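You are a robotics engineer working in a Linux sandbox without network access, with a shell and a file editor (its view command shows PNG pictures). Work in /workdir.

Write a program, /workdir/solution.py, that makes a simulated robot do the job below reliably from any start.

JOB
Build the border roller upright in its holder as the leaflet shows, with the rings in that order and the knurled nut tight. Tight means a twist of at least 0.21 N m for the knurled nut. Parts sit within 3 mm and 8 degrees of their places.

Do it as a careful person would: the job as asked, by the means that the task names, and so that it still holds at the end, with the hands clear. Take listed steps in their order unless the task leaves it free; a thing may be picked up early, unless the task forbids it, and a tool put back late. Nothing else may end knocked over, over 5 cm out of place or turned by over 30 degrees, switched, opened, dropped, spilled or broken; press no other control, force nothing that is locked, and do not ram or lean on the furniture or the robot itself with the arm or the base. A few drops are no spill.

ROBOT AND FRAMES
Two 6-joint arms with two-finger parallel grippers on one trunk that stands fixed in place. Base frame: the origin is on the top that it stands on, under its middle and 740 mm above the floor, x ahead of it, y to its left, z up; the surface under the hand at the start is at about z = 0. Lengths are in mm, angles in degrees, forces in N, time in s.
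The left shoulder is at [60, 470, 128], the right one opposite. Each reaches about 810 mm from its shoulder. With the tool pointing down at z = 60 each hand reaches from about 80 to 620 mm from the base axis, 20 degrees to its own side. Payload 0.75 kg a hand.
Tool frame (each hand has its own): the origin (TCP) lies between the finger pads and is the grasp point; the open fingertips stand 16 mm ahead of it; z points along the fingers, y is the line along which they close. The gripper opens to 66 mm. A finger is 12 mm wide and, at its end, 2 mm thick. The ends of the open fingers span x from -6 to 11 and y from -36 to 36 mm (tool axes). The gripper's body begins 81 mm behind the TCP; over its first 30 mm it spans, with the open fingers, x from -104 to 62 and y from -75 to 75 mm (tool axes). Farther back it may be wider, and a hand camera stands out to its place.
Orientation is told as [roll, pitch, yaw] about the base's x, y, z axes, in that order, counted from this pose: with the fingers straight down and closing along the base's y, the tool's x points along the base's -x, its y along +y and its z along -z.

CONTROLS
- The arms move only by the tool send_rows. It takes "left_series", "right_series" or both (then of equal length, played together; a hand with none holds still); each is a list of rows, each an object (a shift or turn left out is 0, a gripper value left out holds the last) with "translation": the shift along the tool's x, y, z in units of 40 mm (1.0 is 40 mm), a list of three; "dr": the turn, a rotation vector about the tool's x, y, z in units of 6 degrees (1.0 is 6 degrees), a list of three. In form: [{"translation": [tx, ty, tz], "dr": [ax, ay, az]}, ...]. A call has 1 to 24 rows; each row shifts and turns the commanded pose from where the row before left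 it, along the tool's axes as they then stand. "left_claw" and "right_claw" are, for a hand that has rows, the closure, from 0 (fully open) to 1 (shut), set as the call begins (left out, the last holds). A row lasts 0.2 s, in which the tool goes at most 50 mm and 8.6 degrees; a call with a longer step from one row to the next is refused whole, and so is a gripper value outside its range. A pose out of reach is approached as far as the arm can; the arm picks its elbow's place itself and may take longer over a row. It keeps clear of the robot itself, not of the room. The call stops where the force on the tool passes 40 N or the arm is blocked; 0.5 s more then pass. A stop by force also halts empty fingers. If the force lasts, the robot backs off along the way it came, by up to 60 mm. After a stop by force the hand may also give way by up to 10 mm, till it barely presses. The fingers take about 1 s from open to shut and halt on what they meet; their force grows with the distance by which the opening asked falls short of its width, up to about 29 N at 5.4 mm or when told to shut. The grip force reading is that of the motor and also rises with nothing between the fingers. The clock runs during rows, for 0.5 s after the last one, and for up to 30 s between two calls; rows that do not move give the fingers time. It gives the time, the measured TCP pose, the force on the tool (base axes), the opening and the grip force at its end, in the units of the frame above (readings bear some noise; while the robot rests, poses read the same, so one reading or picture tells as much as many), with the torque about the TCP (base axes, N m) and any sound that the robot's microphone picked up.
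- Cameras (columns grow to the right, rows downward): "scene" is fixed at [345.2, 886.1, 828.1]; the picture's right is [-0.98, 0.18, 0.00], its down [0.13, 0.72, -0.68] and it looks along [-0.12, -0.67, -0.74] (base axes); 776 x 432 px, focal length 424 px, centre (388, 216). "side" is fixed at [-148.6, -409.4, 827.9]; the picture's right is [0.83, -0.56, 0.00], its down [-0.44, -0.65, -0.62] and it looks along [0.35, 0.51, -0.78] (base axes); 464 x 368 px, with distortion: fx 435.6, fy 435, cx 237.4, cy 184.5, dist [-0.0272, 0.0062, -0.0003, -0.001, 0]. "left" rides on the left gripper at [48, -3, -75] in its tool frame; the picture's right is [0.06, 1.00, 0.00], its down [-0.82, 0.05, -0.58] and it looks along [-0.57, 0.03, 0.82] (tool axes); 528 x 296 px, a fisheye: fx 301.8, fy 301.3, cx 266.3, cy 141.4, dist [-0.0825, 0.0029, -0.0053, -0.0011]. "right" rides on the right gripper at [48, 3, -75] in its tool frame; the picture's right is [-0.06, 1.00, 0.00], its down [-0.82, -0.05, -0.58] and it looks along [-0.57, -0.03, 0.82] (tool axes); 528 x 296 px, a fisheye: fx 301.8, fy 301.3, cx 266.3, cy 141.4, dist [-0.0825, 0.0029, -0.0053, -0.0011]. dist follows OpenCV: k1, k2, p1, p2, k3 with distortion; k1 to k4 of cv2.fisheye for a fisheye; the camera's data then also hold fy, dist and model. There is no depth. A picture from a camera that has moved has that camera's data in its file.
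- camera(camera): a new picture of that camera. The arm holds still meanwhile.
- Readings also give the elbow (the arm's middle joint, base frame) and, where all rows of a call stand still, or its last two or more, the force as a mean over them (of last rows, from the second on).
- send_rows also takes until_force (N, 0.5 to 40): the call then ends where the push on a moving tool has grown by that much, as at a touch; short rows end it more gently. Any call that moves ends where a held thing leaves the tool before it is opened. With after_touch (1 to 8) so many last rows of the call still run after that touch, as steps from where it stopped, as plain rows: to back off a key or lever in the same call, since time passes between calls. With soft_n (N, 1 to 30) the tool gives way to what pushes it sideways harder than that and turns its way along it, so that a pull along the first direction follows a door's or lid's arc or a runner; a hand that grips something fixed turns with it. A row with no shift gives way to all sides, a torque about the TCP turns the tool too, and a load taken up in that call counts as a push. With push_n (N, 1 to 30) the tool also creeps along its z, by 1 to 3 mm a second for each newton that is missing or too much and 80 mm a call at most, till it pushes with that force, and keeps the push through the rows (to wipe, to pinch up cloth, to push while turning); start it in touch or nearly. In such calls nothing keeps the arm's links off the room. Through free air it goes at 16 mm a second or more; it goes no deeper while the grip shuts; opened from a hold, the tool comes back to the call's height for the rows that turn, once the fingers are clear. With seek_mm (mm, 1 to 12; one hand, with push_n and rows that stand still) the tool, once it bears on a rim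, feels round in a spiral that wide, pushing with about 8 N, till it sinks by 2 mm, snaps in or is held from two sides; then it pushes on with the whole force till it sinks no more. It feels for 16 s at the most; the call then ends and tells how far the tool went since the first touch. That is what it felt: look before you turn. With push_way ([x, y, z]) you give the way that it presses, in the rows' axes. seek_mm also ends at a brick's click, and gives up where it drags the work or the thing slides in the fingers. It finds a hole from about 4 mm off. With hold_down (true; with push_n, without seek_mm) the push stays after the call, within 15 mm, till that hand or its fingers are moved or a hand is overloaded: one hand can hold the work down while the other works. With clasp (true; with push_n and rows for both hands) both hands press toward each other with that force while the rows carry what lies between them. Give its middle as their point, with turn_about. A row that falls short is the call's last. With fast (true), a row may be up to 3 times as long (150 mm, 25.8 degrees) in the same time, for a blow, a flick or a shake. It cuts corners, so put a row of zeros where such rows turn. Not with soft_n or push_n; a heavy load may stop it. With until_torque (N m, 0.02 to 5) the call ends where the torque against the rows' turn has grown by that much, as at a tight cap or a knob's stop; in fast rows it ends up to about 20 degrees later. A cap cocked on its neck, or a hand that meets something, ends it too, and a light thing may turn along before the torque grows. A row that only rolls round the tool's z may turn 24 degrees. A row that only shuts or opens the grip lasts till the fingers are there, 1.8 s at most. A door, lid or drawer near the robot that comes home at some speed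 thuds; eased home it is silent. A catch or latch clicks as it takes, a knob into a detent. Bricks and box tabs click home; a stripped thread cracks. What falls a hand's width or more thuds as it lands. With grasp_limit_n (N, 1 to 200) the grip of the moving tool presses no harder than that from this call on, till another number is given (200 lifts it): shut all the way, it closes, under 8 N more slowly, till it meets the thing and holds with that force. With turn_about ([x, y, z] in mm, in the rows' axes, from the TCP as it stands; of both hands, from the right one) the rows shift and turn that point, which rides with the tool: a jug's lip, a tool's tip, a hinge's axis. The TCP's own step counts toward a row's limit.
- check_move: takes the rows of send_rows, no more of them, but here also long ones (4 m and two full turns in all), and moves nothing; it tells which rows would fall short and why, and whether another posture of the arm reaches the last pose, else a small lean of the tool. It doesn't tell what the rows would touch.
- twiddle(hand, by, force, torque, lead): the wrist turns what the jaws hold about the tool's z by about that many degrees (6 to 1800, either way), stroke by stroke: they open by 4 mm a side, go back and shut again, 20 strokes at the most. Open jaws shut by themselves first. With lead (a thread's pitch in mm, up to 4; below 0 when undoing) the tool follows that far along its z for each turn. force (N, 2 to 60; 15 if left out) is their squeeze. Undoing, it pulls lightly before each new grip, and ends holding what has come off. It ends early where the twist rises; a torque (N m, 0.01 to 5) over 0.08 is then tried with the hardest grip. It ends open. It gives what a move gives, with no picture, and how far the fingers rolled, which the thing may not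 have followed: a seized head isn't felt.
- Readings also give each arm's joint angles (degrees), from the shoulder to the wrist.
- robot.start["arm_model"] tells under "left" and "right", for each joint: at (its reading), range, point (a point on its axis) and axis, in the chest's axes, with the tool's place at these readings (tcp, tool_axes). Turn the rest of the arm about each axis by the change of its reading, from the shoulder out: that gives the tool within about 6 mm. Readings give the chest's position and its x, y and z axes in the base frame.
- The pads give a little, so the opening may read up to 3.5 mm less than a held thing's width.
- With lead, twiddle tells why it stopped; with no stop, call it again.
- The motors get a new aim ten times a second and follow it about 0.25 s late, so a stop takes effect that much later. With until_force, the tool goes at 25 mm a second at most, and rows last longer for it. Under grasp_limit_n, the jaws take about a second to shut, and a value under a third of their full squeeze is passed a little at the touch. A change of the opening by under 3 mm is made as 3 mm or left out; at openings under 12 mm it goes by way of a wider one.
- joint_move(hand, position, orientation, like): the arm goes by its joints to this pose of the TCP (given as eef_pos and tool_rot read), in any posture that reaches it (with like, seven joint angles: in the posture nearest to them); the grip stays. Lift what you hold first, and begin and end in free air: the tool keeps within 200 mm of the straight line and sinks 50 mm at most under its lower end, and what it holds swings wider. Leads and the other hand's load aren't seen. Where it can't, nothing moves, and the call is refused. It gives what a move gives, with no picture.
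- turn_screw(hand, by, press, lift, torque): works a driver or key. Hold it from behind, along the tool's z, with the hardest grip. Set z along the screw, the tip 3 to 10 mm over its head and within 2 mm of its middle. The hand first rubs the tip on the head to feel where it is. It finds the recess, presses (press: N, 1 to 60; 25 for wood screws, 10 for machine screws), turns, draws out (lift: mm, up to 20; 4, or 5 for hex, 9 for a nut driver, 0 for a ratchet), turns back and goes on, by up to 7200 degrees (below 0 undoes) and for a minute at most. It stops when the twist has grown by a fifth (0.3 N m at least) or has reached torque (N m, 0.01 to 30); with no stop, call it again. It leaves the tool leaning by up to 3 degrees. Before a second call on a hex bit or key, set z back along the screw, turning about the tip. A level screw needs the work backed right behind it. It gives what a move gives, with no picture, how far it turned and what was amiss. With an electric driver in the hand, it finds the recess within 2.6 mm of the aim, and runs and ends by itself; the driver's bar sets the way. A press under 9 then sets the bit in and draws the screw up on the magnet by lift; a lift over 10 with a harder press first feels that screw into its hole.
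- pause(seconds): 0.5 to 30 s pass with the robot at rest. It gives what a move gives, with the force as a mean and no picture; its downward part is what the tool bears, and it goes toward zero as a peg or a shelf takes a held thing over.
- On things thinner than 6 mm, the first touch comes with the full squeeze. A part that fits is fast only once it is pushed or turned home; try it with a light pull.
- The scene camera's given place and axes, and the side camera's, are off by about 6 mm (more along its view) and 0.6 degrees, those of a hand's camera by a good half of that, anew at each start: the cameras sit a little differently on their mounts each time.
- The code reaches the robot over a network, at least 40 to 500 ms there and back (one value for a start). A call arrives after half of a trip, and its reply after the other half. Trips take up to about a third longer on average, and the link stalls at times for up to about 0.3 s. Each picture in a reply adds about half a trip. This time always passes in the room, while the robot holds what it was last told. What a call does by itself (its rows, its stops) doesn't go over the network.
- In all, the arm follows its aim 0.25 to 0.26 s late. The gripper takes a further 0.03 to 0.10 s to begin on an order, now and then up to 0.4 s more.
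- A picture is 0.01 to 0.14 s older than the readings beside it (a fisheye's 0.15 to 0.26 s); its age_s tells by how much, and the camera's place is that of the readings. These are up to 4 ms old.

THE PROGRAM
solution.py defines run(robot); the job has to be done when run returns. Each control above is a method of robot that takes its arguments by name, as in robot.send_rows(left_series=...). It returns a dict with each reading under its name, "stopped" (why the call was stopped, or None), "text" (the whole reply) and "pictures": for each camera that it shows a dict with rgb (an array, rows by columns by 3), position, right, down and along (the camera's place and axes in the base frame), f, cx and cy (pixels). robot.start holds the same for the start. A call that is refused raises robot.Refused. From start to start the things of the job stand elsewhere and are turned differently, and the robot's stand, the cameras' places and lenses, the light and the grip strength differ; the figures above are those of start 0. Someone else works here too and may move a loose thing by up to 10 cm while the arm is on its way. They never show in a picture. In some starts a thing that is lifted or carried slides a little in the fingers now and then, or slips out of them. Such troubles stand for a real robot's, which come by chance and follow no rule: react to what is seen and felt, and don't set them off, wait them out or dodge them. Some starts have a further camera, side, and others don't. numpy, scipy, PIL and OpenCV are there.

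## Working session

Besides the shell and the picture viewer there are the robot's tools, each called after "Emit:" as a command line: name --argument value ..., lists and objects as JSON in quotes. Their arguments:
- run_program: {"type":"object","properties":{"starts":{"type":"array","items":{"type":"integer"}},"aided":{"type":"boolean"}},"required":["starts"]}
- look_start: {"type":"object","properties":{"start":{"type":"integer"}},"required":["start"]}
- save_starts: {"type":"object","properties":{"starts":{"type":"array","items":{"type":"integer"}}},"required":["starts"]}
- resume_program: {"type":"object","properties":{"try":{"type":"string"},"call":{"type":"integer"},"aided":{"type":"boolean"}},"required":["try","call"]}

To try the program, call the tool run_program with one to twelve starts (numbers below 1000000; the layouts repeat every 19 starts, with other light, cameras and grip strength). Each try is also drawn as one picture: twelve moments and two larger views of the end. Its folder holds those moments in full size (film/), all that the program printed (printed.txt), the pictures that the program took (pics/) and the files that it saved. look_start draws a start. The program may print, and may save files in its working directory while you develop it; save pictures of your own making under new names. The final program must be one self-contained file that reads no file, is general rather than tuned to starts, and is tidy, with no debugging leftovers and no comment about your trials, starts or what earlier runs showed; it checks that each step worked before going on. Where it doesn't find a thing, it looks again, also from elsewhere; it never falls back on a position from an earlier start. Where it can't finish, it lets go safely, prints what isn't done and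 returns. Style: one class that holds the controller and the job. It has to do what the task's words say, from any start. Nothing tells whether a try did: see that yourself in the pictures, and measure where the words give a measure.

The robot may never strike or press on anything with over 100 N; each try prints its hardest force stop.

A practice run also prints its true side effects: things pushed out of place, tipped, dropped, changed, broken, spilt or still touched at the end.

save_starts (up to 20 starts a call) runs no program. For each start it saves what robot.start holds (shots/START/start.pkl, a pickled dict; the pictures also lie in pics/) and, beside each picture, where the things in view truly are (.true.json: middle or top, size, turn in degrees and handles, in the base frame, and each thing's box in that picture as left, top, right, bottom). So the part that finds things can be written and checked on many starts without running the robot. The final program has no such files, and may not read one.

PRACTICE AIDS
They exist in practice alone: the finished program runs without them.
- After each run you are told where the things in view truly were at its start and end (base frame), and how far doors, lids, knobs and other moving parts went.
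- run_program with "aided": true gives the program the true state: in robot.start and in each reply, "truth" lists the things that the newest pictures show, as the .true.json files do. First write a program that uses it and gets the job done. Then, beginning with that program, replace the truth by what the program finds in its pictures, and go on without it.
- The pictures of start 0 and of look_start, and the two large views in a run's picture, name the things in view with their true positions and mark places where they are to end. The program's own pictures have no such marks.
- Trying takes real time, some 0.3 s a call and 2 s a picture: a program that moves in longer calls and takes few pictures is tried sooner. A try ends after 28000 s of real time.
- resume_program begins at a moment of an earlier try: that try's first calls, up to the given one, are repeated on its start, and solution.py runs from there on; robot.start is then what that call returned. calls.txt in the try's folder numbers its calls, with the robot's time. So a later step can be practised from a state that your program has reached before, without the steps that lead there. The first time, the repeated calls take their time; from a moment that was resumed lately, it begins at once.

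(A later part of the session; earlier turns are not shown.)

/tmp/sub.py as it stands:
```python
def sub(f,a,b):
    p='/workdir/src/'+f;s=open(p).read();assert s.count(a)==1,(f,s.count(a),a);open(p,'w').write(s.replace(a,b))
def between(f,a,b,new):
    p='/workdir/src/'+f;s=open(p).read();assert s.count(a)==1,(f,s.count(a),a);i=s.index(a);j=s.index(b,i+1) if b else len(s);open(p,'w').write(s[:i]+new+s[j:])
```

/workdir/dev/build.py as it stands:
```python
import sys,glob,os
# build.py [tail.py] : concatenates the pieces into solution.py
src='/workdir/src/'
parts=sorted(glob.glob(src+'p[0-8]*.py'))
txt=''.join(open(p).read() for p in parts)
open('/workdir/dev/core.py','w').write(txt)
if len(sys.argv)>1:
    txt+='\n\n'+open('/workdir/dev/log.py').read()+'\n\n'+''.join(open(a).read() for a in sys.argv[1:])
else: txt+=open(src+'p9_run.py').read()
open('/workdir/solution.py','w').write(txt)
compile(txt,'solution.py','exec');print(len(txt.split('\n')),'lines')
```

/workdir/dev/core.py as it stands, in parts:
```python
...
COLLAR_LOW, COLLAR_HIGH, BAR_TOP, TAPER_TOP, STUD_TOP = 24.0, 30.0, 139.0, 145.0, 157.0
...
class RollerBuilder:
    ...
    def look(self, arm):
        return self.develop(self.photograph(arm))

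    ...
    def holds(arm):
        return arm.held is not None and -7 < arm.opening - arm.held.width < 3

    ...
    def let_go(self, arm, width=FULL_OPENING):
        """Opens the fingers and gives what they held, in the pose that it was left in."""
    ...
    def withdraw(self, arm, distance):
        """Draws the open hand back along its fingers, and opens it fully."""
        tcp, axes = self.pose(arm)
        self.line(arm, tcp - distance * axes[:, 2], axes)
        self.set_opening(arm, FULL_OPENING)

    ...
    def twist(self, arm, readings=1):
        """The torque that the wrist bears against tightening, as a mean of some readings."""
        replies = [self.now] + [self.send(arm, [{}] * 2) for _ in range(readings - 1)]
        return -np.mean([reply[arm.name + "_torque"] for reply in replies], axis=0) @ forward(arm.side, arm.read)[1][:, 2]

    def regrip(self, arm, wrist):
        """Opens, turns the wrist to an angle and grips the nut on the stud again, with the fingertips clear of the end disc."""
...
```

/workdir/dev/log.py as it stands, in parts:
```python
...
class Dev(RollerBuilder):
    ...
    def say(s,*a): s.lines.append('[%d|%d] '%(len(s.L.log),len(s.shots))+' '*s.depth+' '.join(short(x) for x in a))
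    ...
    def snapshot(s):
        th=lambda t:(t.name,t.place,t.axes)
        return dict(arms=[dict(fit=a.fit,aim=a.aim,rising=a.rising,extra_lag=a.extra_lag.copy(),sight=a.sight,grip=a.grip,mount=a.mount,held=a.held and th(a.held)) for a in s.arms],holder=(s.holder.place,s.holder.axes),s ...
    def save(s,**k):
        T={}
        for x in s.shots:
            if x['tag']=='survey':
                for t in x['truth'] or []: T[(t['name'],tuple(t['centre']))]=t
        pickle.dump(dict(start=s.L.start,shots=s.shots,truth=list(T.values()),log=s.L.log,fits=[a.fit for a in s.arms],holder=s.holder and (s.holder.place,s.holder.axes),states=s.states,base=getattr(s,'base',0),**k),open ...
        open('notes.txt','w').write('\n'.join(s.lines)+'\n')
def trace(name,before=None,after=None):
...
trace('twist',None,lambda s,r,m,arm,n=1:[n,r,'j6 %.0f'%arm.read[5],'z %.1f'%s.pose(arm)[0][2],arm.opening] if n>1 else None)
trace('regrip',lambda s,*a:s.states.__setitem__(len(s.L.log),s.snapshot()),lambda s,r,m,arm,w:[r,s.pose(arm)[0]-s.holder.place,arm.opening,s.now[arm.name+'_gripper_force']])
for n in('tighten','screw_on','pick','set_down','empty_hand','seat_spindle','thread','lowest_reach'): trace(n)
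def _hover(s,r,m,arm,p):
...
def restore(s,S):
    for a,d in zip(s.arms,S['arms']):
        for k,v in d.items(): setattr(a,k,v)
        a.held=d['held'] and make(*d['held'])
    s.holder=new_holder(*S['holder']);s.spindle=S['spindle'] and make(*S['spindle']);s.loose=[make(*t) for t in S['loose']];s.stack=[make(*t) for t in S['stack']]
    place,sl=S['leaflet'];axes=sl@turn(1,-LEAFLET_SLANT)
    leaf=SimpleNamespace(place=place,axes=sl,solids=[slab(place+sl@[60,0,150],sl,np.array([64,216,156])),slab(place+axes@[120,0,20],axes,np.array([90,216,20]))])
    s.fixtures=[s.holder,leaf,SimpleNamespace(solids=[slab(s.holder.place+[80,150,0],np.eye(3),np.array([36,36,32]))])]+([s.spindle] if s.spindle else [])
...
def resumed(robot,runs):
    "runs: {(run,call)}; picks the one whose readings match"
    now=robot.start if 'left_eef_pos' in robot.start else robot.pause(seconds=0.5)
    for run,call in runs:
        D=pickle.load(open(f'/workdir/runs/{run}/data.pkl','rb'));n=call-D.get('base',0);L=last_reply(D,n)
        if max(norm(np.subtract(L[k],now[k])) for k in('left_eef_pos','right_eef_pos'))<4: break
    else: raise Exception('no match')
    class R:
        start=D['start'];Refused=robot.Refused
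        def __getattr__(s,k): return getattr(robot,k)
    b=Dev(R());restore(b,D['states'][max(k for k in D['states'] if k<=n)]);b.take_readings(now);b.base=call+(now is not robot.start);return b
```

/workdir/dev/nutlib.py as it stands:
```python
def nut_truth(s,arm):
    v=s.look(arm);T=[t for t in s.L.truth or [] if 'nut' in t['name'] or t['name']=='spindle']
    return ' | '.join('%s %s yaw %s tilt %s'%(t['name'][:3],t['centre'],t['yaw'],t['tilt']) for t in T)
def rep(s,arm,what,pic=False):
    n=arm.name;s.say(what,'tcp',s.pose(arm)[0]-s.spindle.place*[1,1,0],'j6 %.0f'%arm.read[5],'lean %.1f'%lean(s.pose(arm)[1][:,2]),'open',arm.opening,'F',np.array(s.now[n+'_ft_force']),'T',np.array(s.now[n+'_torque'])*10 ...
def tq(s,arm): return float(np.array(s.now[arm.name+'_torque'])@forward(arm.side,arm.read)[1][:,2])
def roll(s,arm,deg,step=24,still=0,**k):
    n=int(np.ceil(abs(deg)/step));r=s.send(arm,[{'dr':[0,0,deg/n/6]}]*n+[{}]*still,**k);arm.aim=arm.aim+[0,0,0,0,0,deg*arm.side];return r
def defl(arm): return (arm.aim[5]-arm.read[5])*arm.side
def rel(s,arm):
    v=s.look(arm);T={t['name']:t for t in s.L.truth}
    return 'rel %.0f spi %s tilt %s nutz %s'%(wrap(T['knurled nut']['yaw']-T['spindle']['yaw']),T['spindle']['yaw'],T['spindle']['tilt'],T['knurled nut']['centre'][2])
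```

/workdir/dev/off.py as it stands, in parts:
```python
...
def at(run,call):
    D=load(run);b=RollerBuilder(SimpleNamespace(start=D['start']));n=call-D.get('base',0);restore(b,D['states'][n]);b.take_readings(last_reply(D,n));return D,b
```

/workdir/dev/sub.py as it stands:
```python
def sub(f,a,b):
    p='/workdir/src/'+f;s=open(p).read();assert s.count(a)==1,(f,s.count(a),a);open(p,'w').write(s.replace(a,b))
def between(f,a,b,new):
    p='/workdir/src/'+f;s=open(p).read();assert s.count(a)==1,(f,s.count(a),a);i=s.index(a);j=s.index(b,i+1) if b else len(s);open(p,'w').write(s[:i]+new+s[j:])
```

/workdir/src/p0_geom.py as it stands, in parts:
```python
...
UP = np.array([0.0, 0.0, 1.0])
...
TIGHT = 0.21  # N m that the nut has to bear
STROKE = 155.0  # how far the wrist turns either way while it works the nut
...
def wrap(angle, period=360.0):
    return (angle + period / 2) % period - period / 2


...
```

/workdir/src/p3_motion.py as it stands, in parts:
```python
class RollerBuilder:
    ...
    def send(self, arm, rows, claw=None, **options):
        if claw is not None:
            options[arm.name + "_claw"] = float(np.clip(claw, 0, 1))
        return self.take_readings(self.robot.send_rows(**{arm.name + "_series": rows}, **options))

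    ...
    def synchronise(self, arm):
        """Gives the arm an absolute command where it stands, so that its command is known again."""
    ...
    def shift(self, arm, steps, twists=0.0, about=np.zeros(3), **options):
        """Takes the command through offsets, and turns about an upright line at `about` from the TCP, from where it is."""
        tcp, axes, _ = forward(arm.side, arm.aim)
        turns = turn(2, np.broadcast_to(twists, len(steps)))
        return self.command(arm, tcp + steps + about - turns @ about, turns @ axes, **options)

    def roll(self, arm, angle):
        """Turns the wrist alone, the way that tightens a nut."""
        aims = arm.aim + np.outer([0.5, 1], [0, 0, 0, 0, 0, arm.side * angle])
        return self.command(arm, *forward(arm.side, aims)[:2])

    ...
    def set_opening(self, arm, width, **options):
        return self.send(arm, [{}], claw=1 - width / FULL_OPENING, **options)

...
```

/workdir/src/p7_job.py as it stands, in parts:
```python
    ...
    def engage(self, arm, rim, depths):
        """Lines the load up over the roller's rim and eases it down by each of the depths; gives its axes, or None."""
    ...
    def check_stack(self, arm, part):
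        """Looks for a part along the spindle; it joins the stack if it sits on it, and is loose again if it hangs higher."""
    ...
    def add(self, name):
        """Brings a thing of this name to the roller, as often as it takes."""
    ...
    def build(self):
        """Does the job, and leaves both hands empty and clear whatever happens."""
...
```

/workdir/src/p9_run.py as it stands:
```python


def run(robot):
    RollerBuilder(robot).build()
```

```bash
cd /workdir/dev; python3 - <<'E'
s=open('log.py').read()
s=s.replace("restore(b,D['states'][n])","restore(b,D['states'][max(k for k in D['states'] if k<=n)])")
s=s.replace("trace('regrip',None,","trace('regrip',lambda s,*a:s.states.__setitem__(len(s.L.log),s.snapshot()),")
open('log.py','w').write(s)
E
cat >> nutlib.py <<'E'
def rel(s,arm):
    v=s.look(arm);T={t['name']:t for t in s.L.truth}
    return 'rel %.0f spi %s tilt %s nutz %s'%(wrap(T['knurled nut']['yaw']-T['spindle']['yaw']),T['spindle']['yaw'],T['spindle']['tilt'],T['knurled nut']['centre'][2])
E
cat > t7.py <<'E'
def run(robot):
    b=s=resumed(robot,[('015_start1',583)]);t0=time.time();arm=b.arms[0]
    try:
        s.set_opening(arm,44);s.synchronise(arm);s.regrip(arm,-155);s.say(rel(s,arm))
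        def step(a,n=1):
            s.send(arm,[{'dr':[0,0,a/n/6]}]*n);arm.aim=arm.aim+[0,0,0,0,0,a*arm.side]
            s.say('step',a,n,'T %.2f'%s.twist(arm,3),'defl %.1f'%defl(arm),arm.opening,rel(s,arm))
        for i in range(2): step(40,2)
        for i in range(14):
            step(10)
            if arm.opening<30.2: break
        for a,n in((23,1),(23,1),(46,2),(46,2),(92,4)):
            s.regrip(arm,-100);step(a,n)
    except Exception: b.say(traceback.format_exc()[-400:])
    b.say('real',time.time()-t0,'cpu',time.process_time());b.save()
E
python3 build.py nutlib.py t7.py
```

```text
1624 lines
```

Emit:
resume_program --try "015_start1" --call 583 --aided true

```text
start 1: the program ran to its end; ended at 1125 s after 99 calls; force stops 0; side effects: wk roller nut is still touched; picture: runs/016_start1/film.png
truly, at the start (base frame, mm): spindle middle [497.0, 263.0, 79.0], turned -85.0 degrees; end disc middle [257.0, -148.0, 5.0], turned 104.0 degrees; dot ring middle [89.0, 122.0, 8.0], turned -79.0 degrees; spacer middle [363.0, 121.0, 5.0], turned 80.0 degrees; diamond ring middle [379.0, -2.0, 8.0], turned 139.0 degrees; spacer middle [283.0, 275.0, 5.0], turned -27.0 degrees; bar ring middle [388.0, -111.0, 8.0], turned -155.0 degrees; spacer middle [315.0, 345.0, 5.0], turned -83.0 degrees; cross ring middle [190.0, 20.0, 8.0], turned 14.0 degrees; end disc middle [220.0, -337.0, 5.0], turned 82.0 degrees; knurled nut middle [333.0, -220.0, 6.0], turned 138.0 degrees; spindle block middle [360.0, 200.0, 16.0], turned -90.0 degrees; leaflet middle [574.0, 3.0, 133.0], turned -88.0 degrees; sealed dye bottle middle [650.0, -350.0, 55.0], turned -93.0 degrees; sealed dye bottle middle [638.0, -415.0, 55.0], turned -92.0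 degrees
truly, at the end (base frame, mm): spindle middle [280.0, 50.0, 89.0], turned -93.0 degrees; end disc middle [280.0, 50.0, 45.0], turned -4.0 degrees; dot ring middle [280.0, 50.0, 58.0], turned -94.0 degrees; spacer middle [280.0, 50.0, 123.0], turned 86.0 degrees; diamond ring middle [280.0, 50.0, 84.0], turned 87.0 degrees; spacer middle [280.0, 50.0, 97.0], turned -5.0 degrees; bar ring middle [280.0, 50.0, 110.0], turned -4.0 degrees; spacer middle [280.0, 50.0, 71.0], turned -94.0 degrees; cross ring middle [280.0, 50.0, 135.0], turned -4.0 degrees; end disc middle [280.0, 50.0, 148.0], turned -93.0 degrees; knurled nut middle [280.0, 50.0, 160.0], turned 42.0 degrees; spindle block middle [360.0, 200.0, 16.0], turned -90.0 degrees; leaflet middle [574.0, 3.0, 133.0], turned -88.0 degrees
```

```bash
cd /workdir; grep -v -E " twist |settle" runs/016_start1/notes.txt | cut -c1-170
```

```text
[5|0] regrip True [ -1.1  -0.5 172.9] 31.00 19.40
[7|1] rel -103 spi -93.0 tilt 0 nutz 160.0
[12|2] step 40 2 T 0.20 defl 1.2 31.00 rel -142 spi -93.0 tilt 0 nutz 160.0
[17|3] step 40 2 T 0.27 defl 1.7 30.80 rel -170 spi -93.0 tilt 0 nutz 160.0
[22|4] step 10 1 T 0.22 defl 1.5 30.80 rel -179 spi -93.0 tilt 0 nutz 160.0
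[27|5] step 10 1 T 0.28 defl 1.6 31.00 rel 175 spi -93.0 tilt 0 nutz 160.0
[32|6] step 10 1 T 0.28 defl 1.9 31.00 rel 167 spi -93.0 tilt 0 nutz 160.0
[37|7] step 10 1 T 0.27 defl 1.6 31.00 rel 158 spi -93.0 tilt 1 nutz 160.0
[42|8] step 10 1 T 0.15 defl 1.1 30.60 rel 150 spi -92.0 tilt 1 nutz 160.0
[47|9] step 10 1 T 0.22 defl 1.5 30.20 rel 145 spi -92.0 tilt 2 nutz 160.0
[52|10] step 10 1 T 0.28 defl 1.9 30.20 rel 138 spi -91.0 tilt 2 nutz 160.0
[57|11] step 10 1 T 0.15 defl 1.2 28.10 rel 137 spi -90.0 tilt 4 nutz 160.0
[60|11] regrip True [ -1.   -0.3 173.9] 31.00 20.20
[65|12] step 23 1 T 0.16 defl 1.1 30.80 rel 137 spi -93.0 tilt 0 nutz 160.0
[68|12] regrip True [ -1.2  -0.8 174.2] 31.20 20.30
[73|13] step 23 1 T 0.18 defl 1.3 31.00 rel 137 spi -93.0 tilt 0 nutz 160.0
[77|13] regrip True [ -0.5   0.1 172.7] 31.20 19.60
[82|14] step 46 2 T 0.21 defl 1.2 31.20 rel 136 spi -93.0 tilt 0 nutz 160.0
[86|14] regrip True [ -0.6   0.2 174.5] 31.20 19.70
[91|15] step 46 2 T 0.16 defl 1.0 31.20 rel 136 spi -93.0 tilt 1 nutz 160.0
[94|15] regrip True [  0.    0.7 176.1] 31.20 20.40
[99|16] step 92 4 T 0.18 defl 1.5 31.20 rel 135 spi -93.0 tilt 0 nutz 160.0
[99|16] real 228.75 cpu 2.24
```

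```bash
cd /workdir/dev; python3 - <<'E'
from sub import *
between('p7_job.py','    def tighten(','    def add(','''    def stroke(self, arm, idle):
        """Turns the nut by one stroke, slowly once it resists; gives the most twist it bore, and whether the pads slipped.

        `idle` gathers the readings of the freely running nut, which show the wrist's own friction.
        """
        width, most = arm.opening, 0.0
        self.shift(arm, -2 * UP[None])
        while most < 1.4 * TIGHT and (room := STROKE - arm.side * arm.aim[5]) > 5:
            stopped = self.roll(arm, min(room, 40 if most < 0.1 else 10))
            reading, friction = self.twist(arm), np.median(idle)
            if reading > friction + 0.1:
                reading = self.twist(arm, 5)
            elif most < 0.1:
                idle.append(reading)
            width, most = max(width, arm.opening), max(most, reading - friction)
            if stopped or arm.opening < width - 0.75:
                return most, True
        return most, False

    def tighten(self, arm):
        """Runs the nut down till it is tight or the pads keep slipping; gives the strokes that it ran free and the twist borne."""
        idle, free, borne, slips = [0.04] * 3, 0, 0.0, 0
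        for count in range(18):
            if count and not self.regrip(arm, -STROKE):
                break
            most, slipped = self.stroke(arm, idle)
            borne = max(borne, most)
            free += borne < 0.15
            slips += slipped and most > 0.15
            if borne > (1.4 if slips < 2 else 1.1) * TIGHT or slips > 4:
                break
        return free, borne

    def screw_on(self, arm):
        """Sets the nut on the stud and tightens it; tells whether it is seen to sit on the stack."""
        if self.engage(arm, self.spindle.place + STUD_TOP * UP, [6]) is None:
            return False
        free, borne = self.tighten(arm)
        for _ in range(2):
            if free < 3 and self.holds(arm):  # a nut that binds so soon sits askew on the thread
                for _ in range(free + 2):
                    self.regrip(arm, STROKE)
                    self.roll(arm, -2 * STROKE)
                self.regrip(arm, -STROKE)
                free, borne = self.tighten(arm)
        nut = self.let_go(arm)
        self.withdraw(arm, 12)
        if self.check_stack(arm, nut):
            if borne < TIGHT:
                raise RuntimeError(f"the nut was seen to bear only {borne:.2f} N m")
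            return True
        if borne > 0.15:
            raise RuntimeError("the nut binds, but is not seen to sit on the end disc")
        return False

''')
E
sed -i "s/for n in('tighten',/for n in('stroke','tighten',/" log.py
cat > t5.py <<'E'
def run(robot):
    b=Dev(robot);t0=time.time()
    try: b.build()
    except Exception: b.say(traceback.format_exc());print('CRASH')
    b.say('real',time.time()-t0,'cpu',time.process_time());b.save()
E
python3 build.py t5.py
```

```text
1623 lines
```

Emit:
run_program --starts '[19,21,22,24,25,26,27,30]' --aided true

```text
start 19: the program ran to its end; ended at 1851 s after 871 calls; force stops 0; side effects: none; picture: runs/017_start19/film.png
truly, at the start (base frame, mm): spindle middle [196.0, 83.0, 79.0], turned 65.0 degrees; end disc middle [270.0, 19.0, 5.0], turned 150.0 degrees; dot ring middle [203.0, 258.0, 8.0], turned -29.0 degrees; spacer middle [514.0, -47.0, 5.0], turned 154.0 degrees; diamond ring middle [521.0, -121.0, 8.0], turned -112.0 degrees; spacer middle [416.0, 412.0, 5.0], turned -1.0 degrees; bar ring middle [151.0, -198.0, 8.0], turned 150.0 degrees; spacer middle [178.0, 589.0, 5.0], turned -79.0 degrees; cross ring middle [397.0, 205.0, 8.0], turned -103.0 degrees; end disc middle [245.0, -78.0, 5.0], turned -172.0 degrees; knurled nut middle [326.0, -118.0, 6.0], turned 175.0 degrees; spindle block middle [360.0, 300.0, 16.0], turned -90.0 degrees; leaflet middle [575.0, 213.0, 133.0], turned -91.0 degrees; sealed dye bottle middle [650.0, -250.0, 55.0], turned -93.0 degrees; sealed dye bottle middle [638.0, -315.0, 55.0], turned -92.0 degrees
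truly, at the end (base frame, mm): spindle middle [280.0, 150.0, 89.0], turned 90.0 degrees; end disc middle [279.0, 150.0, 45.0], turned -180.0 degrees; dot ring middle [279.0, 150.0, 58.0], turned 0.0 degrees; spacer middle [280.0, 149.0, 97.0], turned -180.0 degrees; diamond ring middle [280.0, 149.0, 84.0], turned 0.0 degrees; spacer middle [280.0, 150.0, 107.0], turned -90.0 degrees; bar ring middle [151.0, -198.0, 8.0], turned 150.0 degrees; spacer middle [280.0, 149.0, 71.0], turned -90.0 degrees; cross ring middle [397.0, 205.0, 8.0], turned -103.0 degrees; end disc middle [245.0, -78.0, 5.0], turned -172.0 degrees; knurled nut middle [326.0, -118.0, 6.0], turned 175.0 degrees; sealed dye bottle middle [638.0, -445.0, 55.0], turned -99.0 degrees; sealed dye bottle middle [650.0, -380.0, 55.0], turned -84.0 degrees; sealed dye bottle middle [638.0, -315.0, 55.0], turned -92.0 degrees; sealed dye bottle middle [650.0, -250.0, 55.0], turned -93.0 degrees; spindle block middle [360.0, 300.0, 16.0], turned -90.0 degrees
CRASH

start 21: the program ran to its end; ended at 1317 s after 770 calls; force stops 0; side effects: none; picture: runs/017_start21/film.png
truly, at the start (base frame, mm): spindle middle [169.0, 97.0, 79.0], turned -65.0 degrees; end disc middle [391.0, -291.0, 5.0], turned -13.0 degrees; dot ring middle [332.0, 457.0, 8.0], turned -93.0 degrees; spacer middle [153.0, -202.0, 5.0], turned -167.0 degrees; diamond ring middle [258.0, 1.0, 8.0], turned -9.0 degrees; spacer middle [399.0, 377.0, 5.0], turned 102.0 degrees; bar ring middle [424.0, -200.0, 8.0], turned -4.0 degrees; spacer middle [256.0, 376.0, 5.0], turned 118.0 degrees; cross ring middle [138.0, 360.0, 8.0], turned -19.0 degrees; end disc middle [257.0, -140.0, 5.0], turned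 74.0 degrees; knurled nut middle [371.0, 49.0, 6.0], turned 110.0 degrees; sealed dye bottle middle [638.0, -495.0, 55.0], turned -99.0 degrees; sealed dye bottle middle [650.0, -430.0, 55.0], turned -84.0 degrees; sealed dye bottle middle [638.0, -365.0, 55.0], turned -92.0 degrees; sealed dye bottle middle [650.0, -300.0, 55.0], turned -93.0 degrees; spindle block middle [360.0, 250.0, 16.0], turned -90.0 degrees
truly, at the end (base frame, mm): spindle middle [280.0, 100.0, 89.0], turned -93.0 degrees; end disc middle [280.0, 100.0, 148.0], turned 178.0 degrees; dot ring middle [280.0, 100.0, 58.0], turned 177.0 degrees; spacer middle [280.0, 100.0, 122.0], turned -93.0 degrees; diamond ring middle [280.0, 100.0, 84.0], turned -3.0 degrees; spacer middle [280.0, 100.0, 71.0], turned 87.0 degrees; bar ring middle [280.0, 100.0, 109.0], turned 87.0 degrees; spacer middle [280.0, 100.0, 96.0], turned -3.0 degrees; cross ring middle [280.0, 100.0, 135.0], turned -3.0 degrees; end disc middle [280.0, 100.0, 45.0], turned 88.0 degrees; knurled nut middle [280.0, 100.0, 159.0], turned -35.0 degrees; spindle block middle [360.0, 250.0, 16.0], turned -90.0 degrees

start 22: the program ran to its end; ended at 955 s after 469 calls; force stops 0; side effects: none; picture: runs/017_start22/film.png
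truly, at the start (base frame, mm): spindle middle [115.0, 53.0, 79.0], turned -87.0 degrees; end disc middle [63.0, -194.0, 5.0], turned 115.0 degrees; dot ring middle [112.0, 304.0, 8.0], turned -133.0 degrees; spacer middle [94.0, 123.0, 5.0], turned 89.0 degrees; diamond ring middle [158.0, -80.0, 8.0], turned 161.0 degrees; spacer middle [319.0, 115.0, 5.0], turned -149.0 degrees; bar ring middle [284.0, -27.0, 8.0], turned 42.0 degrees; spacer middle [268.0, 453.0, 5.0], turned -89.0 degrees; cross ring middle [310.0, 372.0, 8.0], turned 22.0 degrees; end disc middle [319.0, -175.0, 5.0], turned -111.0 degrees; knurled nut middle [403.0, -315.0, 6.0], turned -158.0 degrees; leaflet middle [509.0, 159.0, 133.0], turned -90.0 degrees; spindle block middle [310.0, 250.0, 16.0], turned -90.0 degrees; striped fabric bolt middle [570.0, 600.0, 25.0], turned 2.0 degrees; sealed dye bottle middle [600.0, -300.0, 55.0], turned -93.0 degrees; sealed dye bottle middle [588.0, -365.0, 55.0], turned -92.0 degrees
truly, at the end (base frame, mm): spindle middle [230.0, 100.0, 89.0], turned -91.0 degrees; end disc middle [230.0, 101.0, 55.0], turned -91.0 degrees; dot ring middle [112.0, 304.0, 8.0], turned -133.0 degrees; spacer middle [94.0, 123.0, 5.0], turned 89.0 degrees; diamond ring middle [158.0, -80.0, 8.0], turned 161.0 degrees; spacer middle [319.0, 115.0, 5.0], turned -149.0 degrees; bar ring middle [284.0, -27.0, 8.0], turned 42.0 degrees; spacer middle [268.0, 453.0, 5.0], turned -89.0 degrees; cross ring middle [310.0, 372.0, 8.0], turned 22.0 degrees; end disc middle [230.0, 100.0, 45.0], turned -92.0 degrees; knurled nut middle [403.0, -315.0, 6.0], turned -158.0 degrees; spindle block middle [310.0, 250.0, 16.0], turned -90.0 degrees; sealed dye bottle middle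 [588.0, -495.0, 55.0], turned -99.0 degrees; sealed dye bottle middle [600.0, -430.0, 55.0], turned -84.0 degrees
Stopped: the end disc is out of reach. Not done: end disc, blue ring, spacer, red ring, spacer, yellow ring, spacer, green ring, end disc, nut.

start 24: the program ran to its end; ended at 1250 s after 721 calls; force stops 0; side effects: none; picture: runs/017_start24/film.png
truly, at the start (base frame, mm): spindle middle [310.0, 125.0, 79.0], turned 0.0 degrees; end disc middle [251.0, 207.0, 5.0], turned 157.0 degrees; dot ring middle [327.0, -50.0, 8.0], turned -59.0 degrees; spacer middle [403.0, -29.0, 5.0], turned -144.0 degrees; diamond ring middle [282.0, -369.0, 8.0], turned -27.0 degrees; spacer middle [221.0, 300.0, 5.0], turned -108.0 degrees; bar ring middle [416.0, -157.0, 8.0], turned 164.0 degrees; spacer middle [220.0, 374.0, 5.0], turned -46.0 degrees; cross ring middle [493.0, 404.0, 8.0], turned -21.0 degrees; end disc middle [263.0, -188.0, 5.0], turned -29.0 degrees; knurled nut middle [21.0, -187.0, 6.0], turned -163.0 degrees; spindle block middle [360.0, 200.0, 16.0], turned -90.0 degrees; leaflet middle [574.0, 36.0, 133.0], turned -94.0 degrees; sealed dye bottle middle [650.0, -350.0, 55.0], turned -93.0 degrees
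truly, at the end (base frame, mm): spindle middle [280.0, 50.0, 89.0], turned -2.0 degrees; end disc middle [280.0, 50.0, 45.0], turned 177.0 degrees; dot ring middle [280.0, 50.0, 58.0], turned -93.0 degrees; spacer middle [280.0, 50.0, 122.0], turned 177.0 degrees; diamond ring middle [280.0, 50.0, 84.0], turned -93.0 degrees; spacer middle [280.0, 50.0, 71.0], turned 177.0 degrees; bar ring middle [280.0, 50.0, 109.0], turned -93.0 degrees; spacer middle [280.0, 50.0, 96.0], turned -3.0 degrees; cross ring middle [280.0, 50.0, 135.0], turned -94.0 degrees; end disc middle [280.0, 50.0, 148.0], turned 86.0 degrees; knurled nut middle [280.0, 50.0, 159.0], turned 162.0 degrees; spindle block middle [360.0, 200.0, 16.0], turned -90.0 degrees

start 25: the program ran to its end; ended at 1064 s after 529 calls; force stops 0; side effects: none; picture: runs/017_start25/film.png
truly, at the start (base frame, mm): spindle middle [305.0, -158.0, 17.0], turned -90.0 degrees; end disc middle [124.0, 81.0, 5.0], turned 162.0 degrees; dot ring middle [263.0, 328.0, 8.0], turned -100.0 degrees; spacer middle [304.0, -162.0, 5.0], turned 92.0 degrees; diamond ring middle [259.0, -230.0, 8.0], turned -119.0 degrees; spacer middle [424.0, -94.0, 5.0], turned 3.0 degrees; bar ring middle [396.0, -165.0, 8.0], turned -7.0 degrees; spacer middle [267.0, 184.0, 5.0], turned 27.0 degrees; cross ring middle [444.0, 13.0, 8.0], turned 54.0 degrees; end disc middle [393.0, -249.0, 5.0], turned -91.0 degrees; knurled nut middle [471.0, -314.0, 6.0], turned 82.0 degrees; spindle block middle [410.0, 150.0, 16.0], turned -90.0 degrees; leaflet middle [631.0, 32.0, 133.0], turned -101.0 degrees; sealed dye bottle middle [700.0, -400.0, 55.0], turned -93.0 degrees; sealed dye bottle middle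 [688.0, -465.0, 55.0], turned -92.0 degrees
truly, at the end (base frame, mm): spindle middle [305.0, -158.0, 17.0], turned -90.0 degrees; end disc middle [124.0, 81.0, 5.0], turned 162.0 degrees; dot ring middle [263.0, 328.0, 8.0], turned -100.0 degrees; spacer middle [304.0, -162.0, 5.0], turned 92.0 degrees; diamond ring middle [259.0, -230.0, 8.0], turned -119.0 degrees; spacer middle [424.0, -94.0, 5.0], turned 3.0 degrees; bar ring middle [396.0, -165.0, 8.0], turned -7.0 degrees; spacer middle [267.0, 184.0, 5.0], turned 27.0 degrees; cross ring middle [444.0, 13.0, 8.0], turned 54.0 degrees; end disc middle [393.0, -249.0, 5.0], turned -91.0 degrees; knurled nut middle [471.0, -314.0, 6.0], turned 82.0 degrees; leaflet middle [631.0, 32.0, 133.0], turned -101.0 degrees; spindle block middle [410.0, 150.0, 16.0], turned -90.0 degrees; sealed dye bottle middle [700.0, -400.0, 55.0], turned -93.0 degrees
CRASH

start 26: the program ran to its end; ended at 747 s after 410 calls; force stops 0; side effects: none; picture: runs/017_start26/film.png
truly, at the start (base frame, mm): spindle middle [225.0, 161.0, 79.0], turned -116.0 degrees; end disc middle [331.0, -169.0, 5.0], turned -66.0 degrees; dot ring middle [121.0, 246.0, 8.0], turned 132.0 degrees; spacer middle [170.0, -195.0, 5.0], turned -85.0 degrees; diamond ring middle [187.0, -299.0, 8.0], turned -24.0 degrees; spacer middle [184.0, 19.0, 5.0], turned -140.0 degrees; bar ring middle [396.0, 97.0, 8.0], turned -147.0 degrees; spacer middle [274.0, 409.0, 5.0], turned -105.0 degrees; cross ring middle [209.0, 270.0, 8.0], turned -103.0 degrees; end disc middle [81.0, -88.0, 5.0], turned 43.0 degrees; knurled nut middle [402.0, -318.0, 6.0], turned 110.0 degrees; spindle block middle [360.0, 200.0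, 16.0], turned -90.0 degrees; leaflet middle [567.0, -30.0, 133.0], turned -88.0 degrees; sealed dye bottle middle [650.0, -350.0, 55.0], turned -93.0 degrees
truly, at the end (base frame, mm): spindle middle [280.0, 50.0, 89.0], turned -90.0 degrees; end disc middle [331.0, -169.0, 5.0], turned -66.0 degrees; dot ring middle [280.0, 50.0, 58.0], turned 90.0 degrees; spacer middle [170.0, -195.0, 5.0], turned -85.0 degrees; diamond ring middle [280.0, 50.0, 84.0], turned 180.0 degrees; spacer middle [281.0, 50.0, 97.0], turned -90.0 degrees; bar ring middle [280.0, 50.0, 110.0], turned 179.0 degrees; spacer middle [281.0, 50.0, 71.0], turned -179.0 degrees; cross ring middle [209.0, 270.0, 8.0], turned -103.0 degrees; end disc middle [281.0, 50.0, 45.0], turned 90.0 degrees; knurled nut middle [402.0, -318.0, 6.0], turned 110.0 degrees; spindle block middle [360.0, 200.0, 16.0], turned -90.0 degrees; leaflet middle [567.0, -30.0, 133.0], turned -88.0 degrees
CRASH

start 27: the program ran to its end; ended at 1386 s after 799 calls; force stops 0; side effects: none; picture: runs/017_start27/film.png
truly, at the start (base frame, mm): spindle middle [259.0, -33.0, 79.0], turned -27.0 degrees; end disc middle [220.0, -106.0, 5.0], turned -131.0 degrees; dot ring middle [239.0, 272.0, 8.0], turned 93.0 degrees; spacer middle [270.0, 98.0, 5.0], turned -43.0 degrees; diamond ring middle [189.0, -324.0, 8.0], turned 15.0 degrees; spacer middle [156.0, 37.0, 5.0], turned 139.0 degrees; bar ring middle [416.0, 8.0, 8.0], turned 44.0 degrees; spacer middle [540.0, 347.0, 5.0], turned -156.0 degrees; cross ring middle [350.0, 380.0, 8.0], turned -53.0 degrees; end disc middle [286.0, -210.0, 5.0], turned -102.0 degrees; knurled nut middle [404.0, -205.0, 6.0], turned -158.0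 degrees; spindle block middle [410.0, 150.0, 16.0], turned -90.0 degrees; leaflet middle [622.0, 7.0, 133.0], turned -97.0 degrees
truly, at the end (base frame, mm): spindle middle [330.0, 0.0, 89.0], turned 0.0 degrees; end disc middle [330.0, 0.0, 45.0], turned -91.0 degrees; dot ring middle [330.0, 0.0, 58.0], turned 89.0 degrees; spacer middle [330.0, 0.0, 122.0], turned -91.0 degrees; diamond ring middle [330.0, 0.0, 84.0], turned -90.0 degrees; spacer middle [330.0, 0.0, 71.0], turned 0.0 degrees; bar ring middle [330.0, 0.0, 109.0], turned 89.0 degrees; spacer middle [330.0, 0.0, 96.0], turned 89.0 degrees; cross ring middle [330.0, 0.0, 135.0], turned -179.0 degrees; end disc middle [330.0, 0.0, 148.0], turned 1.0 degrees; knurled nut middle [330.0, 0.0, 159.0], turned 177.0 degrees

start 30: the program ran to its end; ended at 1052 s after 541 calls; force stops 0; side effects: none; picture: runs/017_start30/film.png
truly, at the start (base frame, mm): spindle middle [218.0, 251.0, 79.0], turned -52.0 degrees; end disc middle [269.0, 78.0, 5.0], turned 80.0 degrees; dot ring middle [297.0, 202.0, 8.0], turned 148.0 degrees; spacer middle [281.0, 1.0, 5.0], turned -88.0 degrees; diamond ring middle [190.0, -89.0, 8.0], turned 100.0 degrees; spacer middle [109.0, 195.0, 5.0], turned 176.0 degrees; bar ring middle [324.0, -214.0, 8.0], turned -11.0 degrees; spacer middle [233.0, 400.0, 5.0], turned 169.0 degrees; cross ring middle [62.0, 111.0, 8.0], turned 158.0 degrees; end disc middle [126.0, 18.0, 5.0], turned -160.0 degrees; knurled nut middle [198.0, -218.0, 6.0], turned 174.0 degrees; leaflet middle [480.0, 105.0, 133.0], turned -90.0 degrees; spindle block middle [260.0, 300.0, 16.0], turned -90.0 degrees; sealed dye bottle middle [550.0, -250.0, 55.0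], turned -93.0 degrees; sealed dye bottle middle [538.0, -315.0, 55.0], turned -92.0 degrees; sealed dye bottle middle [550.0, -380.0, 55.0], turned -84.0 degrees
truly, at the end (base frame, mm): spindle middle [180.0, 150.0, 89.0], turned -90.0 degrees; end disc middle [180.0, 150.0, 45.0], turned 90.0 degrees; dot ring middle [180.0, 150.0, 58.0], turned 90.0 degrees; spacer middle [180.0, 150.0, 71.0], turned -88.0 degrees; diamond ring middle [180.0, 150.0, 84.0], turned 90.0 degrees; spacer middle [180.0, 150.0, 97.0], turned 180.0 degrees; bar ring middle [180.0, 150.0, 110.0], turned 90.0 degrees; spacer middle [233.0, 400.0, 5.0], turned 169.0 degrees; cross ring middle [62.0, 111.0, 8.0], turned 158.0 degrees; end disc middle [126.0, 18.0, 5.0], turned -160.0 degrees; knurled nut middle [198.0, -218.0, 6.0], turned 174.0 degrees; sealed dye bottle middle [538.0, -445.0, 55.0], turned -99.0 degrees; sealed dye bottle middle [550.0, -380.0, 55.0], turned -84.0 degrees; sealed dye bottle middle [538.0, -315.0, 55.0], turned -92.0 degrees; sealed dye bottle middle [550.0, -250.0, 55.0], turned -93.0 degrees; spindle block middle [260.0, 300.0, 16.0], turned -90.0 degrees
CRASH
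```

```bash
cd /workdir/runs; for s in 19 25 26 30; do echo == $s; grep -B3 -A40 Traceback 017_start$s/notes.txt | grep -v -E "^ +[~^]+$|try: r=base|in f$" | tail -9 | cut -c1-170; done; grep -H -E "tighten|real " 017_*/notes.txt
```

```text
== 19
  File "solution.py", line 554, in spot_parts
    names = [name for name in names_for(face_colour(part, showing)) if SIZES[name] == SIZES[kind]]
  File "solution.py", line 509, in face_colour
    colours = np.vstack([image[seen] for image, seen in found])
    return _nx.concatenate(arrs, 0, dtype=dtype, casting=casting)
ValueError: need at least one array to concatenate

[871|180] real 1650.01 cpu 48.36
== 25
  File "solution.py", line 554, in spot_parts
    names = [name for name in names_for(face_colour(part, showing)) if SIZES[name] == SIZES[kind]]
  File "solution.py", line 509, in face_colour
    colours = np.vstack([image[seen] for image, seen in found])
    return _nx.concatenate(arrs, 0, dtype=dtype, casting=casting)
ValueError: need at least one array to concatenate

[529|148] real 922.84 cpu 54.08
== 26
  File "solution.py", line 554, in spot_parts
    names = [name for name in names_for(face_colour(part, showing)) if SIZES[name] == SIZES[kind]]
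  File "solution.py", line 509, in face_colour
    colours = np.vstack([image[seen] for image, seen in found])
    return _nx.concatenate(arrs, 0, dtype=dtype, casting=casting)
ValueError: need at least one array to concatenate

[410|80] real 765.97 cpu 39.48
== 30
  File "solution.py", line 554, in spot_parts
    names = [name for name in names_for(face_colour(part, showing)) if SIZES[name] == SIZES[kind]]
  File "solution.py", line 509, in face_colour
    colours = np.vstack([image[seen] for image, seen in found])
    return _nx.concatenate(arrs, 0, dtype=dtype, casting=casting)
ValueError: need at least one array to concatenate

[541|123] real 976.69 cpu 43.31
017_start19/notes.txt:[871|180] real 1650.01 cpu 48.36
017_start21/notes.txt:[748|106]   tighten (7,0.24)
017_start21/notes.txt:[770|111] real 1565.60 cpu 43.74
017_start22/notes.txt:[469|114] real 867.60 cpu 42.04
017_start24/notes.txt:[710|104]   tighten (7,0.33)
017_start24/notes.txt:[721|106] real 1480.31 cpu 44.36
017_start25/notes.txt:[529|148] real 922.84 cpu 54.08
017_start26/notes.txt:[410|80] real 765.97 cpu 39.48
017_start27/notes.txt:[787|110]   tighten (7,0.31)
017_start27/notes.txt:[799|112] real 1584.99 cpu 41.75
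017_start30/notes.txt:[541|123] real 976.69 cpu 43.31
```

```bash
cd /workdir/runs; cat > ../dev/nt.sh <<'E'
#!/bin/bash
# short notes
grep -v -E " lower | settle |lowest_reach|pick True|thread True| twist | regrip True| stroke |hover True|measure_held True|confirm True" /workdir/runs/$1/notes.txt | cut -c1-${2:-150}
E
chmod +x ../dev/nt.sh; ../dev/nt.sh 017_start22; ../dev/nt.sh 017_start19 | head -80
```

```text
[101|30]  calibrate True
[132|38] survey [228.3  96.5   0. ] (yellow ring,end disc,blue ring,red ring,spacer,end disc,spacer,spacer,green ring,nut,spindle) [-0.5  0.2  0.4  4.
[132|38] ===== spindle
[132|38]  plan [113.4  51.2   0. ] 0.49 0.3s left lean 0.00 relay None
[181|47]   search [228.3  96.5  10. ] (yellow ring,end disc,blue ring,red ring,spacer,end disc,spacer,spacer,green ring,nut,spindle)
[181|47]  seat_spindle False
[181|47]  plan [228.3  96.5  10. ] 0.00 0.2s left lean 0.00 relay None
[211|52]  seat_spindle True
[211|52] ===== end disc
[211|52]  plan [ 314.1 -178.9    0. ] 3.29 0.3s right lean 20.00 relay None
[252|59]    search [228.3  96.5  40. ] (yellow ring,blue ring,red ring,spacer,end disc,spacer,spacer,green ring,nut)
[252|59]   check_stack False dz 135.00 TRUE-EST [   0.    0. -125.] dyaw -1 tilt 0/0.0
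[252|59]  thread False
[252|59]  plan [  57.4 -195.5    0. ] 3.29 0.3s right lean 20.00 relay None
[294|66]    search [228.3  96.5  40. ] (yellow ring,blue ring,red ring,spacer,spacer,spacer,green ring,nut)
[294|66]   check_stack False dz 135.00 TRUE-EST [   0.    1. -115.] dyaw -1 tilt 0/0.0
[294|66]  thread False
[308|70]  search [190. 110.   0.] (yellow ring,blue ring,red ring,spacer,spacer,spacer,green ring,nut)
[322|74]  search [430. 110.   0.] (yellow ring,blue ring,red ring,spacer,spacer,spacer,green ring,nut)
[337|78]  search [ 190. -110.    0.] (yellow ring,blue ring,red ring,spacer,spacer,spacer,green ring,nut)
[352|82]  search [190. 330.   0.] (yellow ring,blue ring,red ring,spacer,spacer,green ring,nut,spacer)
[365|86]  search [ 430. -110.    0.] (yellow ring,blue ring,red ring,spacer,spacer,green ring,nut,spacer)
[378|90]  search [430. 330.   0.] (yellow ring,blue ring,red ring,spacer,spacer,green ring,nut,spacer)
[394|94]  search [ 190. -330.    0.] (yellow ring,blue ring,red ring,spacer,spacer,green ring,nut,spacer)
[408|98]  search [190. 560.   0.] (yellow ring,blue ring,red ring,spacer,spacer,green ring,nut,spacer)
[424|102]  search [ 430. -330.    0.] (yellow ring,blue ring,red ring,spacer,spacer,green ring,nut,spacer)
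[437|106]  search [430. 560.   0.] (yellow ring,blue ring,red ring,spacer,spacer,green ring,nut,spacer)
[452|110]  search [ 190. -560.    0.] (yellow ring,blue ring,red ring,spacer,spacer,green ring,nut,spacer)
[467|114]  search [ 430. -560.    0.] (yellow ring,blue ring,red ring,spacer,spacer,green ring,nut,spacer,end disc)
[467|114]  plan [ 582.9 -501.7    0. ] inf 0.2s
[469|114] real 867.60 cpu 42.04
[101|30]  calibrate True
[130|38] survey [280.9 146.5   0. ] (blue ring,nut,end disc,yellow ring,end disc,green ring,spacer,red ring,spindle) [-0.4  0.4 -0.   2.7 -1.1  0.   0
[130|38] ===== spindle
[130|38]  plan [195.6  81.4   0. ] 0.00 0.3s left lean 0.00 relay None
[164|43]  seat_spindle True
[164|43] ===== end disc
[164|43]  plan [269.8  16.3   0. ] 0.64 0.4s left lean 0.00 relay None
[196|48]   check_stack True dz -0.12 TRUE-EST [-0.4  0.5  0.1] dyaw -1 tilt 0/0.0
[196|48] ===== blue ring
[196|48]  plan [204.9 254.1   0. ] 0.24 0.2s left lean 0.00 relay None
[231|53]   check_stack True dz 0.11 TRUE-EST [-0.2 -0.1 -0.1] dyaw 1 tilt 0/0.0
[231|53] ===== spacer
[231|53]  plan [181.1 585.6   0. ] 1.25 0.2s left lean 0.00 relay None
[268|58]   check_stack True dz 0.14 TRUE-EST [-0.6  0.  -0.1] dyaw 1 tilt 0/0.0
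[268|58] ===== red ring
[268|58]  plan [ 516.6 -126.6    0. ] 8.67 0.2s right lean 30.00 relay None
[285|61]   hover False [70.6 46.8 27.5 -0.6 74.8  0.1]
[285|61]  thread False
[292|61]   set_down True
[292|61]  empty_hand None
[292|61]  plan [150. 120.   0.] 0.24 0.4s left lean 0.00 relay None
[330|66]   check_stack True dz 0.73 TRUE-EST [-0.9  0.4 -0.7] dyaw 1 tilt 0/0.0
[330|66] ===== spacer
[346|70]  search [190. 110.   0.] (nut,yellow ring,end disc,green ring)
[360|74]  search [430. 110.   0.] (nut,yellow ring,end disc,green ring,spacer)
[360|74]  plan [513.  -51.7   0. ] 9.08 1.8s right lean 30.00 relay None
[405|81]    search [280.9 146.5  92. ] (nut,yellow ring,end disc,green ring)
[405|81]   check_stack False dz 85.00 TRUE-EST [  0.   0. -75.] dyaw 1 tilt 0/0.0
[405|81]  thread False
[421|85]  search [190. 110.   0.] (nut,yellow ring,end disc,green ring)
[436|89]  search [430. 110.   0.] (nut,yellow ring,end disc,green ring)
[453|93]  search [190. 330.   0.] (nut,yellow ring,end disc,green ring)
[467|97]  search [430. 330.   0.] (nut,yellow ring,end disc,green ring,spacer)
[467|97]  plan [418.4 406.9   0. ] 2.14 0.2s left lean 0.00 relay None
[502|102]   check_stack False dz 20.51 TRUE-EST [-1.  -0.3 -0.5] dyaw -2 tilt 0/0.0
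[502|102]  thread False
[502|102]  plan [281.9 146.8 102.5] 5.07 0.2s left lean 0.00 relay None
[534|107]   check_stack False dz 20.97 TRUE-EST [-1.7  0.4 -1. ] dyaw 0 tilt 0/0.0
[534|107]  thread False
[534|107]  plan [282.6 146.1 103. ] 4.88 0.2s left lean 0.00 relay None
[567|112]   check_stack False dz 21.81 TRUE-EST [-1.   0.3 -1.8] dyaw 0 tilt 0/0.0
[567|112]  thread False
[567|112]  plan [281.9 146.2 103.8] 4.86 0.2s left lean 0.00 relay None
[601|117]   check_stack False dz 19.97 TRUE-EST [-0.7 -0.   0. ] dyaw 0 tilt 0/0.0
[601|117]  thread False
[601|117]  plan [281.6 146.5 102. ] 4.99 0.2s left lean 0.00 relay None
[642|122]   check_stack False dz 21.41 TRUE-EST [-1.3 -0.3 -1.4] dyaw 0 tilt 0/0.0
[642|122]  thread False
[642|122]  plan [282.2 145.8 103.4] 5.47 0.2s left lean 0.00 relay None
[676|127]   check_stack False dz 20.20 TRUE-EST [-0.7 -0.1 -0.2] dyaw 0 tilt 0/0.0
[676|127]  thread False
[676|127]  plan [281.6 146.6 102.2] 4.96 0.2s left lean 0.00 relay None
[679|128]   confirm False 0.55 [-1.2 -1.6  0. ] TRUE-EST [ 0.6  1.5 -0.2] dyaw 0 tilt 0/0.0
[693|132]   search [281.6 146.6 102.2] (nut,yellow ring,end disc,green ring)
[693|132]  pick False
[709|136]  search [190. 110.   0.] (nut,yellow ring,end disc,green ring)
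[724|140]  search [430. 110.   0.] (nut,yellow ring,end disc,green ring)
[739|144]  search [190. 330.   0.] (nut,yellow ring,end disc,green ring)
[753|148]  search [430. 330.   0.] (nut,yellow ring,end disc,green ring)
[768|152]  search [ 190. -110.    0.] (nut,yellow ring,end disc,green ring)
[782|156]  search [ 430. -110.    0.] (nut,yellow ring,end disc,green ring)
[796|160]  search [190. 560.   0.] (nut,yellow ring,end disc,green ring)
[811|164]  search [430. 560.   0.] (nut,yellow ring,end disc,green ring)
[827|168]  search [ 190. -330.    0.] (nut,yellow ring,end disc,green ring)
[841|172]  search [ 430. -330.    0.] (nut,yellow ring,end disc,green ring)
[856|176]  search [ 190. -560.    0.] (nut,yellow ring,end disc,green ring)
[871|180] Traceback (most recent call last):
  File "solution.py", line 1620, in run
    try: b.build()
         ~~~~~~~^^
  File "solution.py", line 1507, in build
    self.add(steps[0])
    ~~~~~~~~^^^^^^^^^^
  File "solution.py", line 1569, in f
    try: r=base(s,*a,**k)
           ~~~~^^^^^^^^^^
  File "solution.py", line 1486, in add
    things = [thing for thing in self.loose if self.on_spindle(thing)] or self.find(name)
                                                                          ~~~~~~~~~^^^^^^
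  File "solution.py", line 1060, in find
```

```bash
cd /workdir/runs; for s in 21 24 26 27 30; do echo == $s; ../dev/nt.sh 017_start$s 130 | grep -E "False|FAILED|!!|search|survey" | head -12; done; grep -h "check_stack True" 017*/notes.txt | awk '{print $5}' | sort -n | tr '\n' ' '
```

```text
== 21
[130|38] survey [283.   99.2   0. ] (yellow ring,end disc,red ring,end disc,blue ring,nut,spacer,spacer,spacer,green ring,spindle)
[270|59]   confirm False 0.05 [-2.4 -5.6  0. ] TRUE-EST [-97.8   0.3   0. ] dyaw -3 tilt 0/0.0
[284|63]   search [261.3   0.6   0. ] (yellow ring,end disc,nut,spacer,spacer,green ring,red ring)
[284|63]  pick False
[501|94]   confirm False 1.00 [-0.  -0.3  0. ] TRUE-EST [0.4 0.1 0. ] dyaw 20 tilt 0/0.0
[514|98]   search [373.7  48.5   0. ] (nut)
[514|98]  pick False
[518|99]   confirm False 1.00 [-0.2  0.1  0. ] TRUE-EST [0.4 0.1 0. ] dyaw 20 tilt 0/0.0
[531|103]   search [373.8  48.1   0. ] (nut)
[531|103]  pick False
[683|106]     !! send_rows stopped in row 2 (left hand): the held thing left the tool; the commanded pose is now the measured one 
== 24
[134|38] survey [280.7  51.8   0. ] (end disc,blue ring,end disc,yellow ring,red ring,spacer,spacer,spacer,nut,green ring,spindle)
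[299|61]   ease_in FAILED
[528|92]   confirm False 0.50 [-3.   1.2  0. ] TRUE-EST [-0.2  1.6  0. ] dyaw 36 tilt 0/0.0
[542|96]   search [150.  40.   0.] (nut)
[542|96]  pick False
[545|97]   confirm False 0.55 [ 0.6 -0.2  0. ] TRUE-EST [-0.5  1.5  0. ] dyaw 36 tilt 0/0.0
[559|101]   search [146.7  41.4   0. ] (nut)
[559|101]  pick False
== 26
[130|38] survey [283.7  51.2   0. ] (end disc,yellow ring,red ring,end disc,spacer,blue ring,spacer,spacer,green ring,nut,spindle)
[290|61]   ease_in FAILED
[302|62]   ease_in FAILED
[397|76]   confirm False 0.55 [0.8 1.  0. ] TRUE-EST [-5.7  1.8  0. ] dyaw -1 tilt 0/0.0
    self.search(expected)
  File "solution.py", line 1050, in search
== 27
[130|38] survey [333.1   1.4   0. ] (end disc,yellow ring,end disc,blue ring,red ring,nut,spacer,spacer,spacer,green ring,spindle)
[179|47]   search [333.1   1.4  10. ] (end disc,yellow ring,end disc,blue ring,red ring,nut,spacer,spacer,spacer,green ring,spindl
[179|47]  seat_spindle False
[218|53]   confirm False 0.03 [ 4.7 -6.8  0. ] TRUE-EST [-67.5   6.3   0. ] dyaw -3 tilt 0/0.0
[234|57]   search [ 222.9 -104.2    0. ] (end disc,yellow ring,blue ring,red ring,nut,spacer,spacer,spacer,green ring,end disc)
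[234|57]  pick False
[309|68]   confirm False 0.60 [0.  0.2 0. ] TRUE-EST [ 0.1 -0.6  0. ] dyaw -1 tilt 0/0.0
[322|72]   search [158.9  38.8   0. ] (end disc,yellow ring,red ring,nut,spacer,spacer,green ring,spacer)
[322|72]  pick False
== 30
[131|38] survey [180.2 151.9   0. ] (end disc,yellow ring,end disc,blue ring,red ring,spacer,spacer,green ring,spacer,spindle) [ 0
[365|75]    search [180.2 151.9 102. ] (end disc,green ring,spacer)
[365|75]   check_stack False dz 81.00 TRUE-EST [  0.   0. -65.] dyaw 0 tilt 0/0.0
[365|75]  thread False
[380|79]  search [190. 110.   0.] (end disc,green ring,spacer)
[395|83]  search [190. 330.   0.] (end disc,green ring,spacer)
[409|87]  search [430. 110.   0.] (end disc,green ring,spacer)
[424|91]  search [ 190. -110.    0.] (end disc,green ring,spacer,nut)
[437|95]  search [430. 330.   0.] (end disc,green ring,spacer,nut)
[451|99]  search [ 430. -110.    0.] (end disc,green ring,spacer,nut)
[467|103]  search [190. 560.   0.] (end disc,green ring,spacer,nut)
[482|107]  search [430. 560.   0.] (end disc,green ring,spacer,nut)
-1.09 -1.00 -0.81 -0.28 -0.16 -0.13 -0.12 -0.04 -0.03 -0.03 -0.01 0.11 0.14 0.26 0.39 0.49 0.61 0.70 0.73 0.86 0.86 0.91 0.94 0.99 1.03 1.06 1.21 1.26 1.27 1.42 1.58 1.68 1.88 1.91 2.15 2.16 2.42 2.48 2.59 3.01 3.13 3.46 3.47 3.49 4.17 
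```

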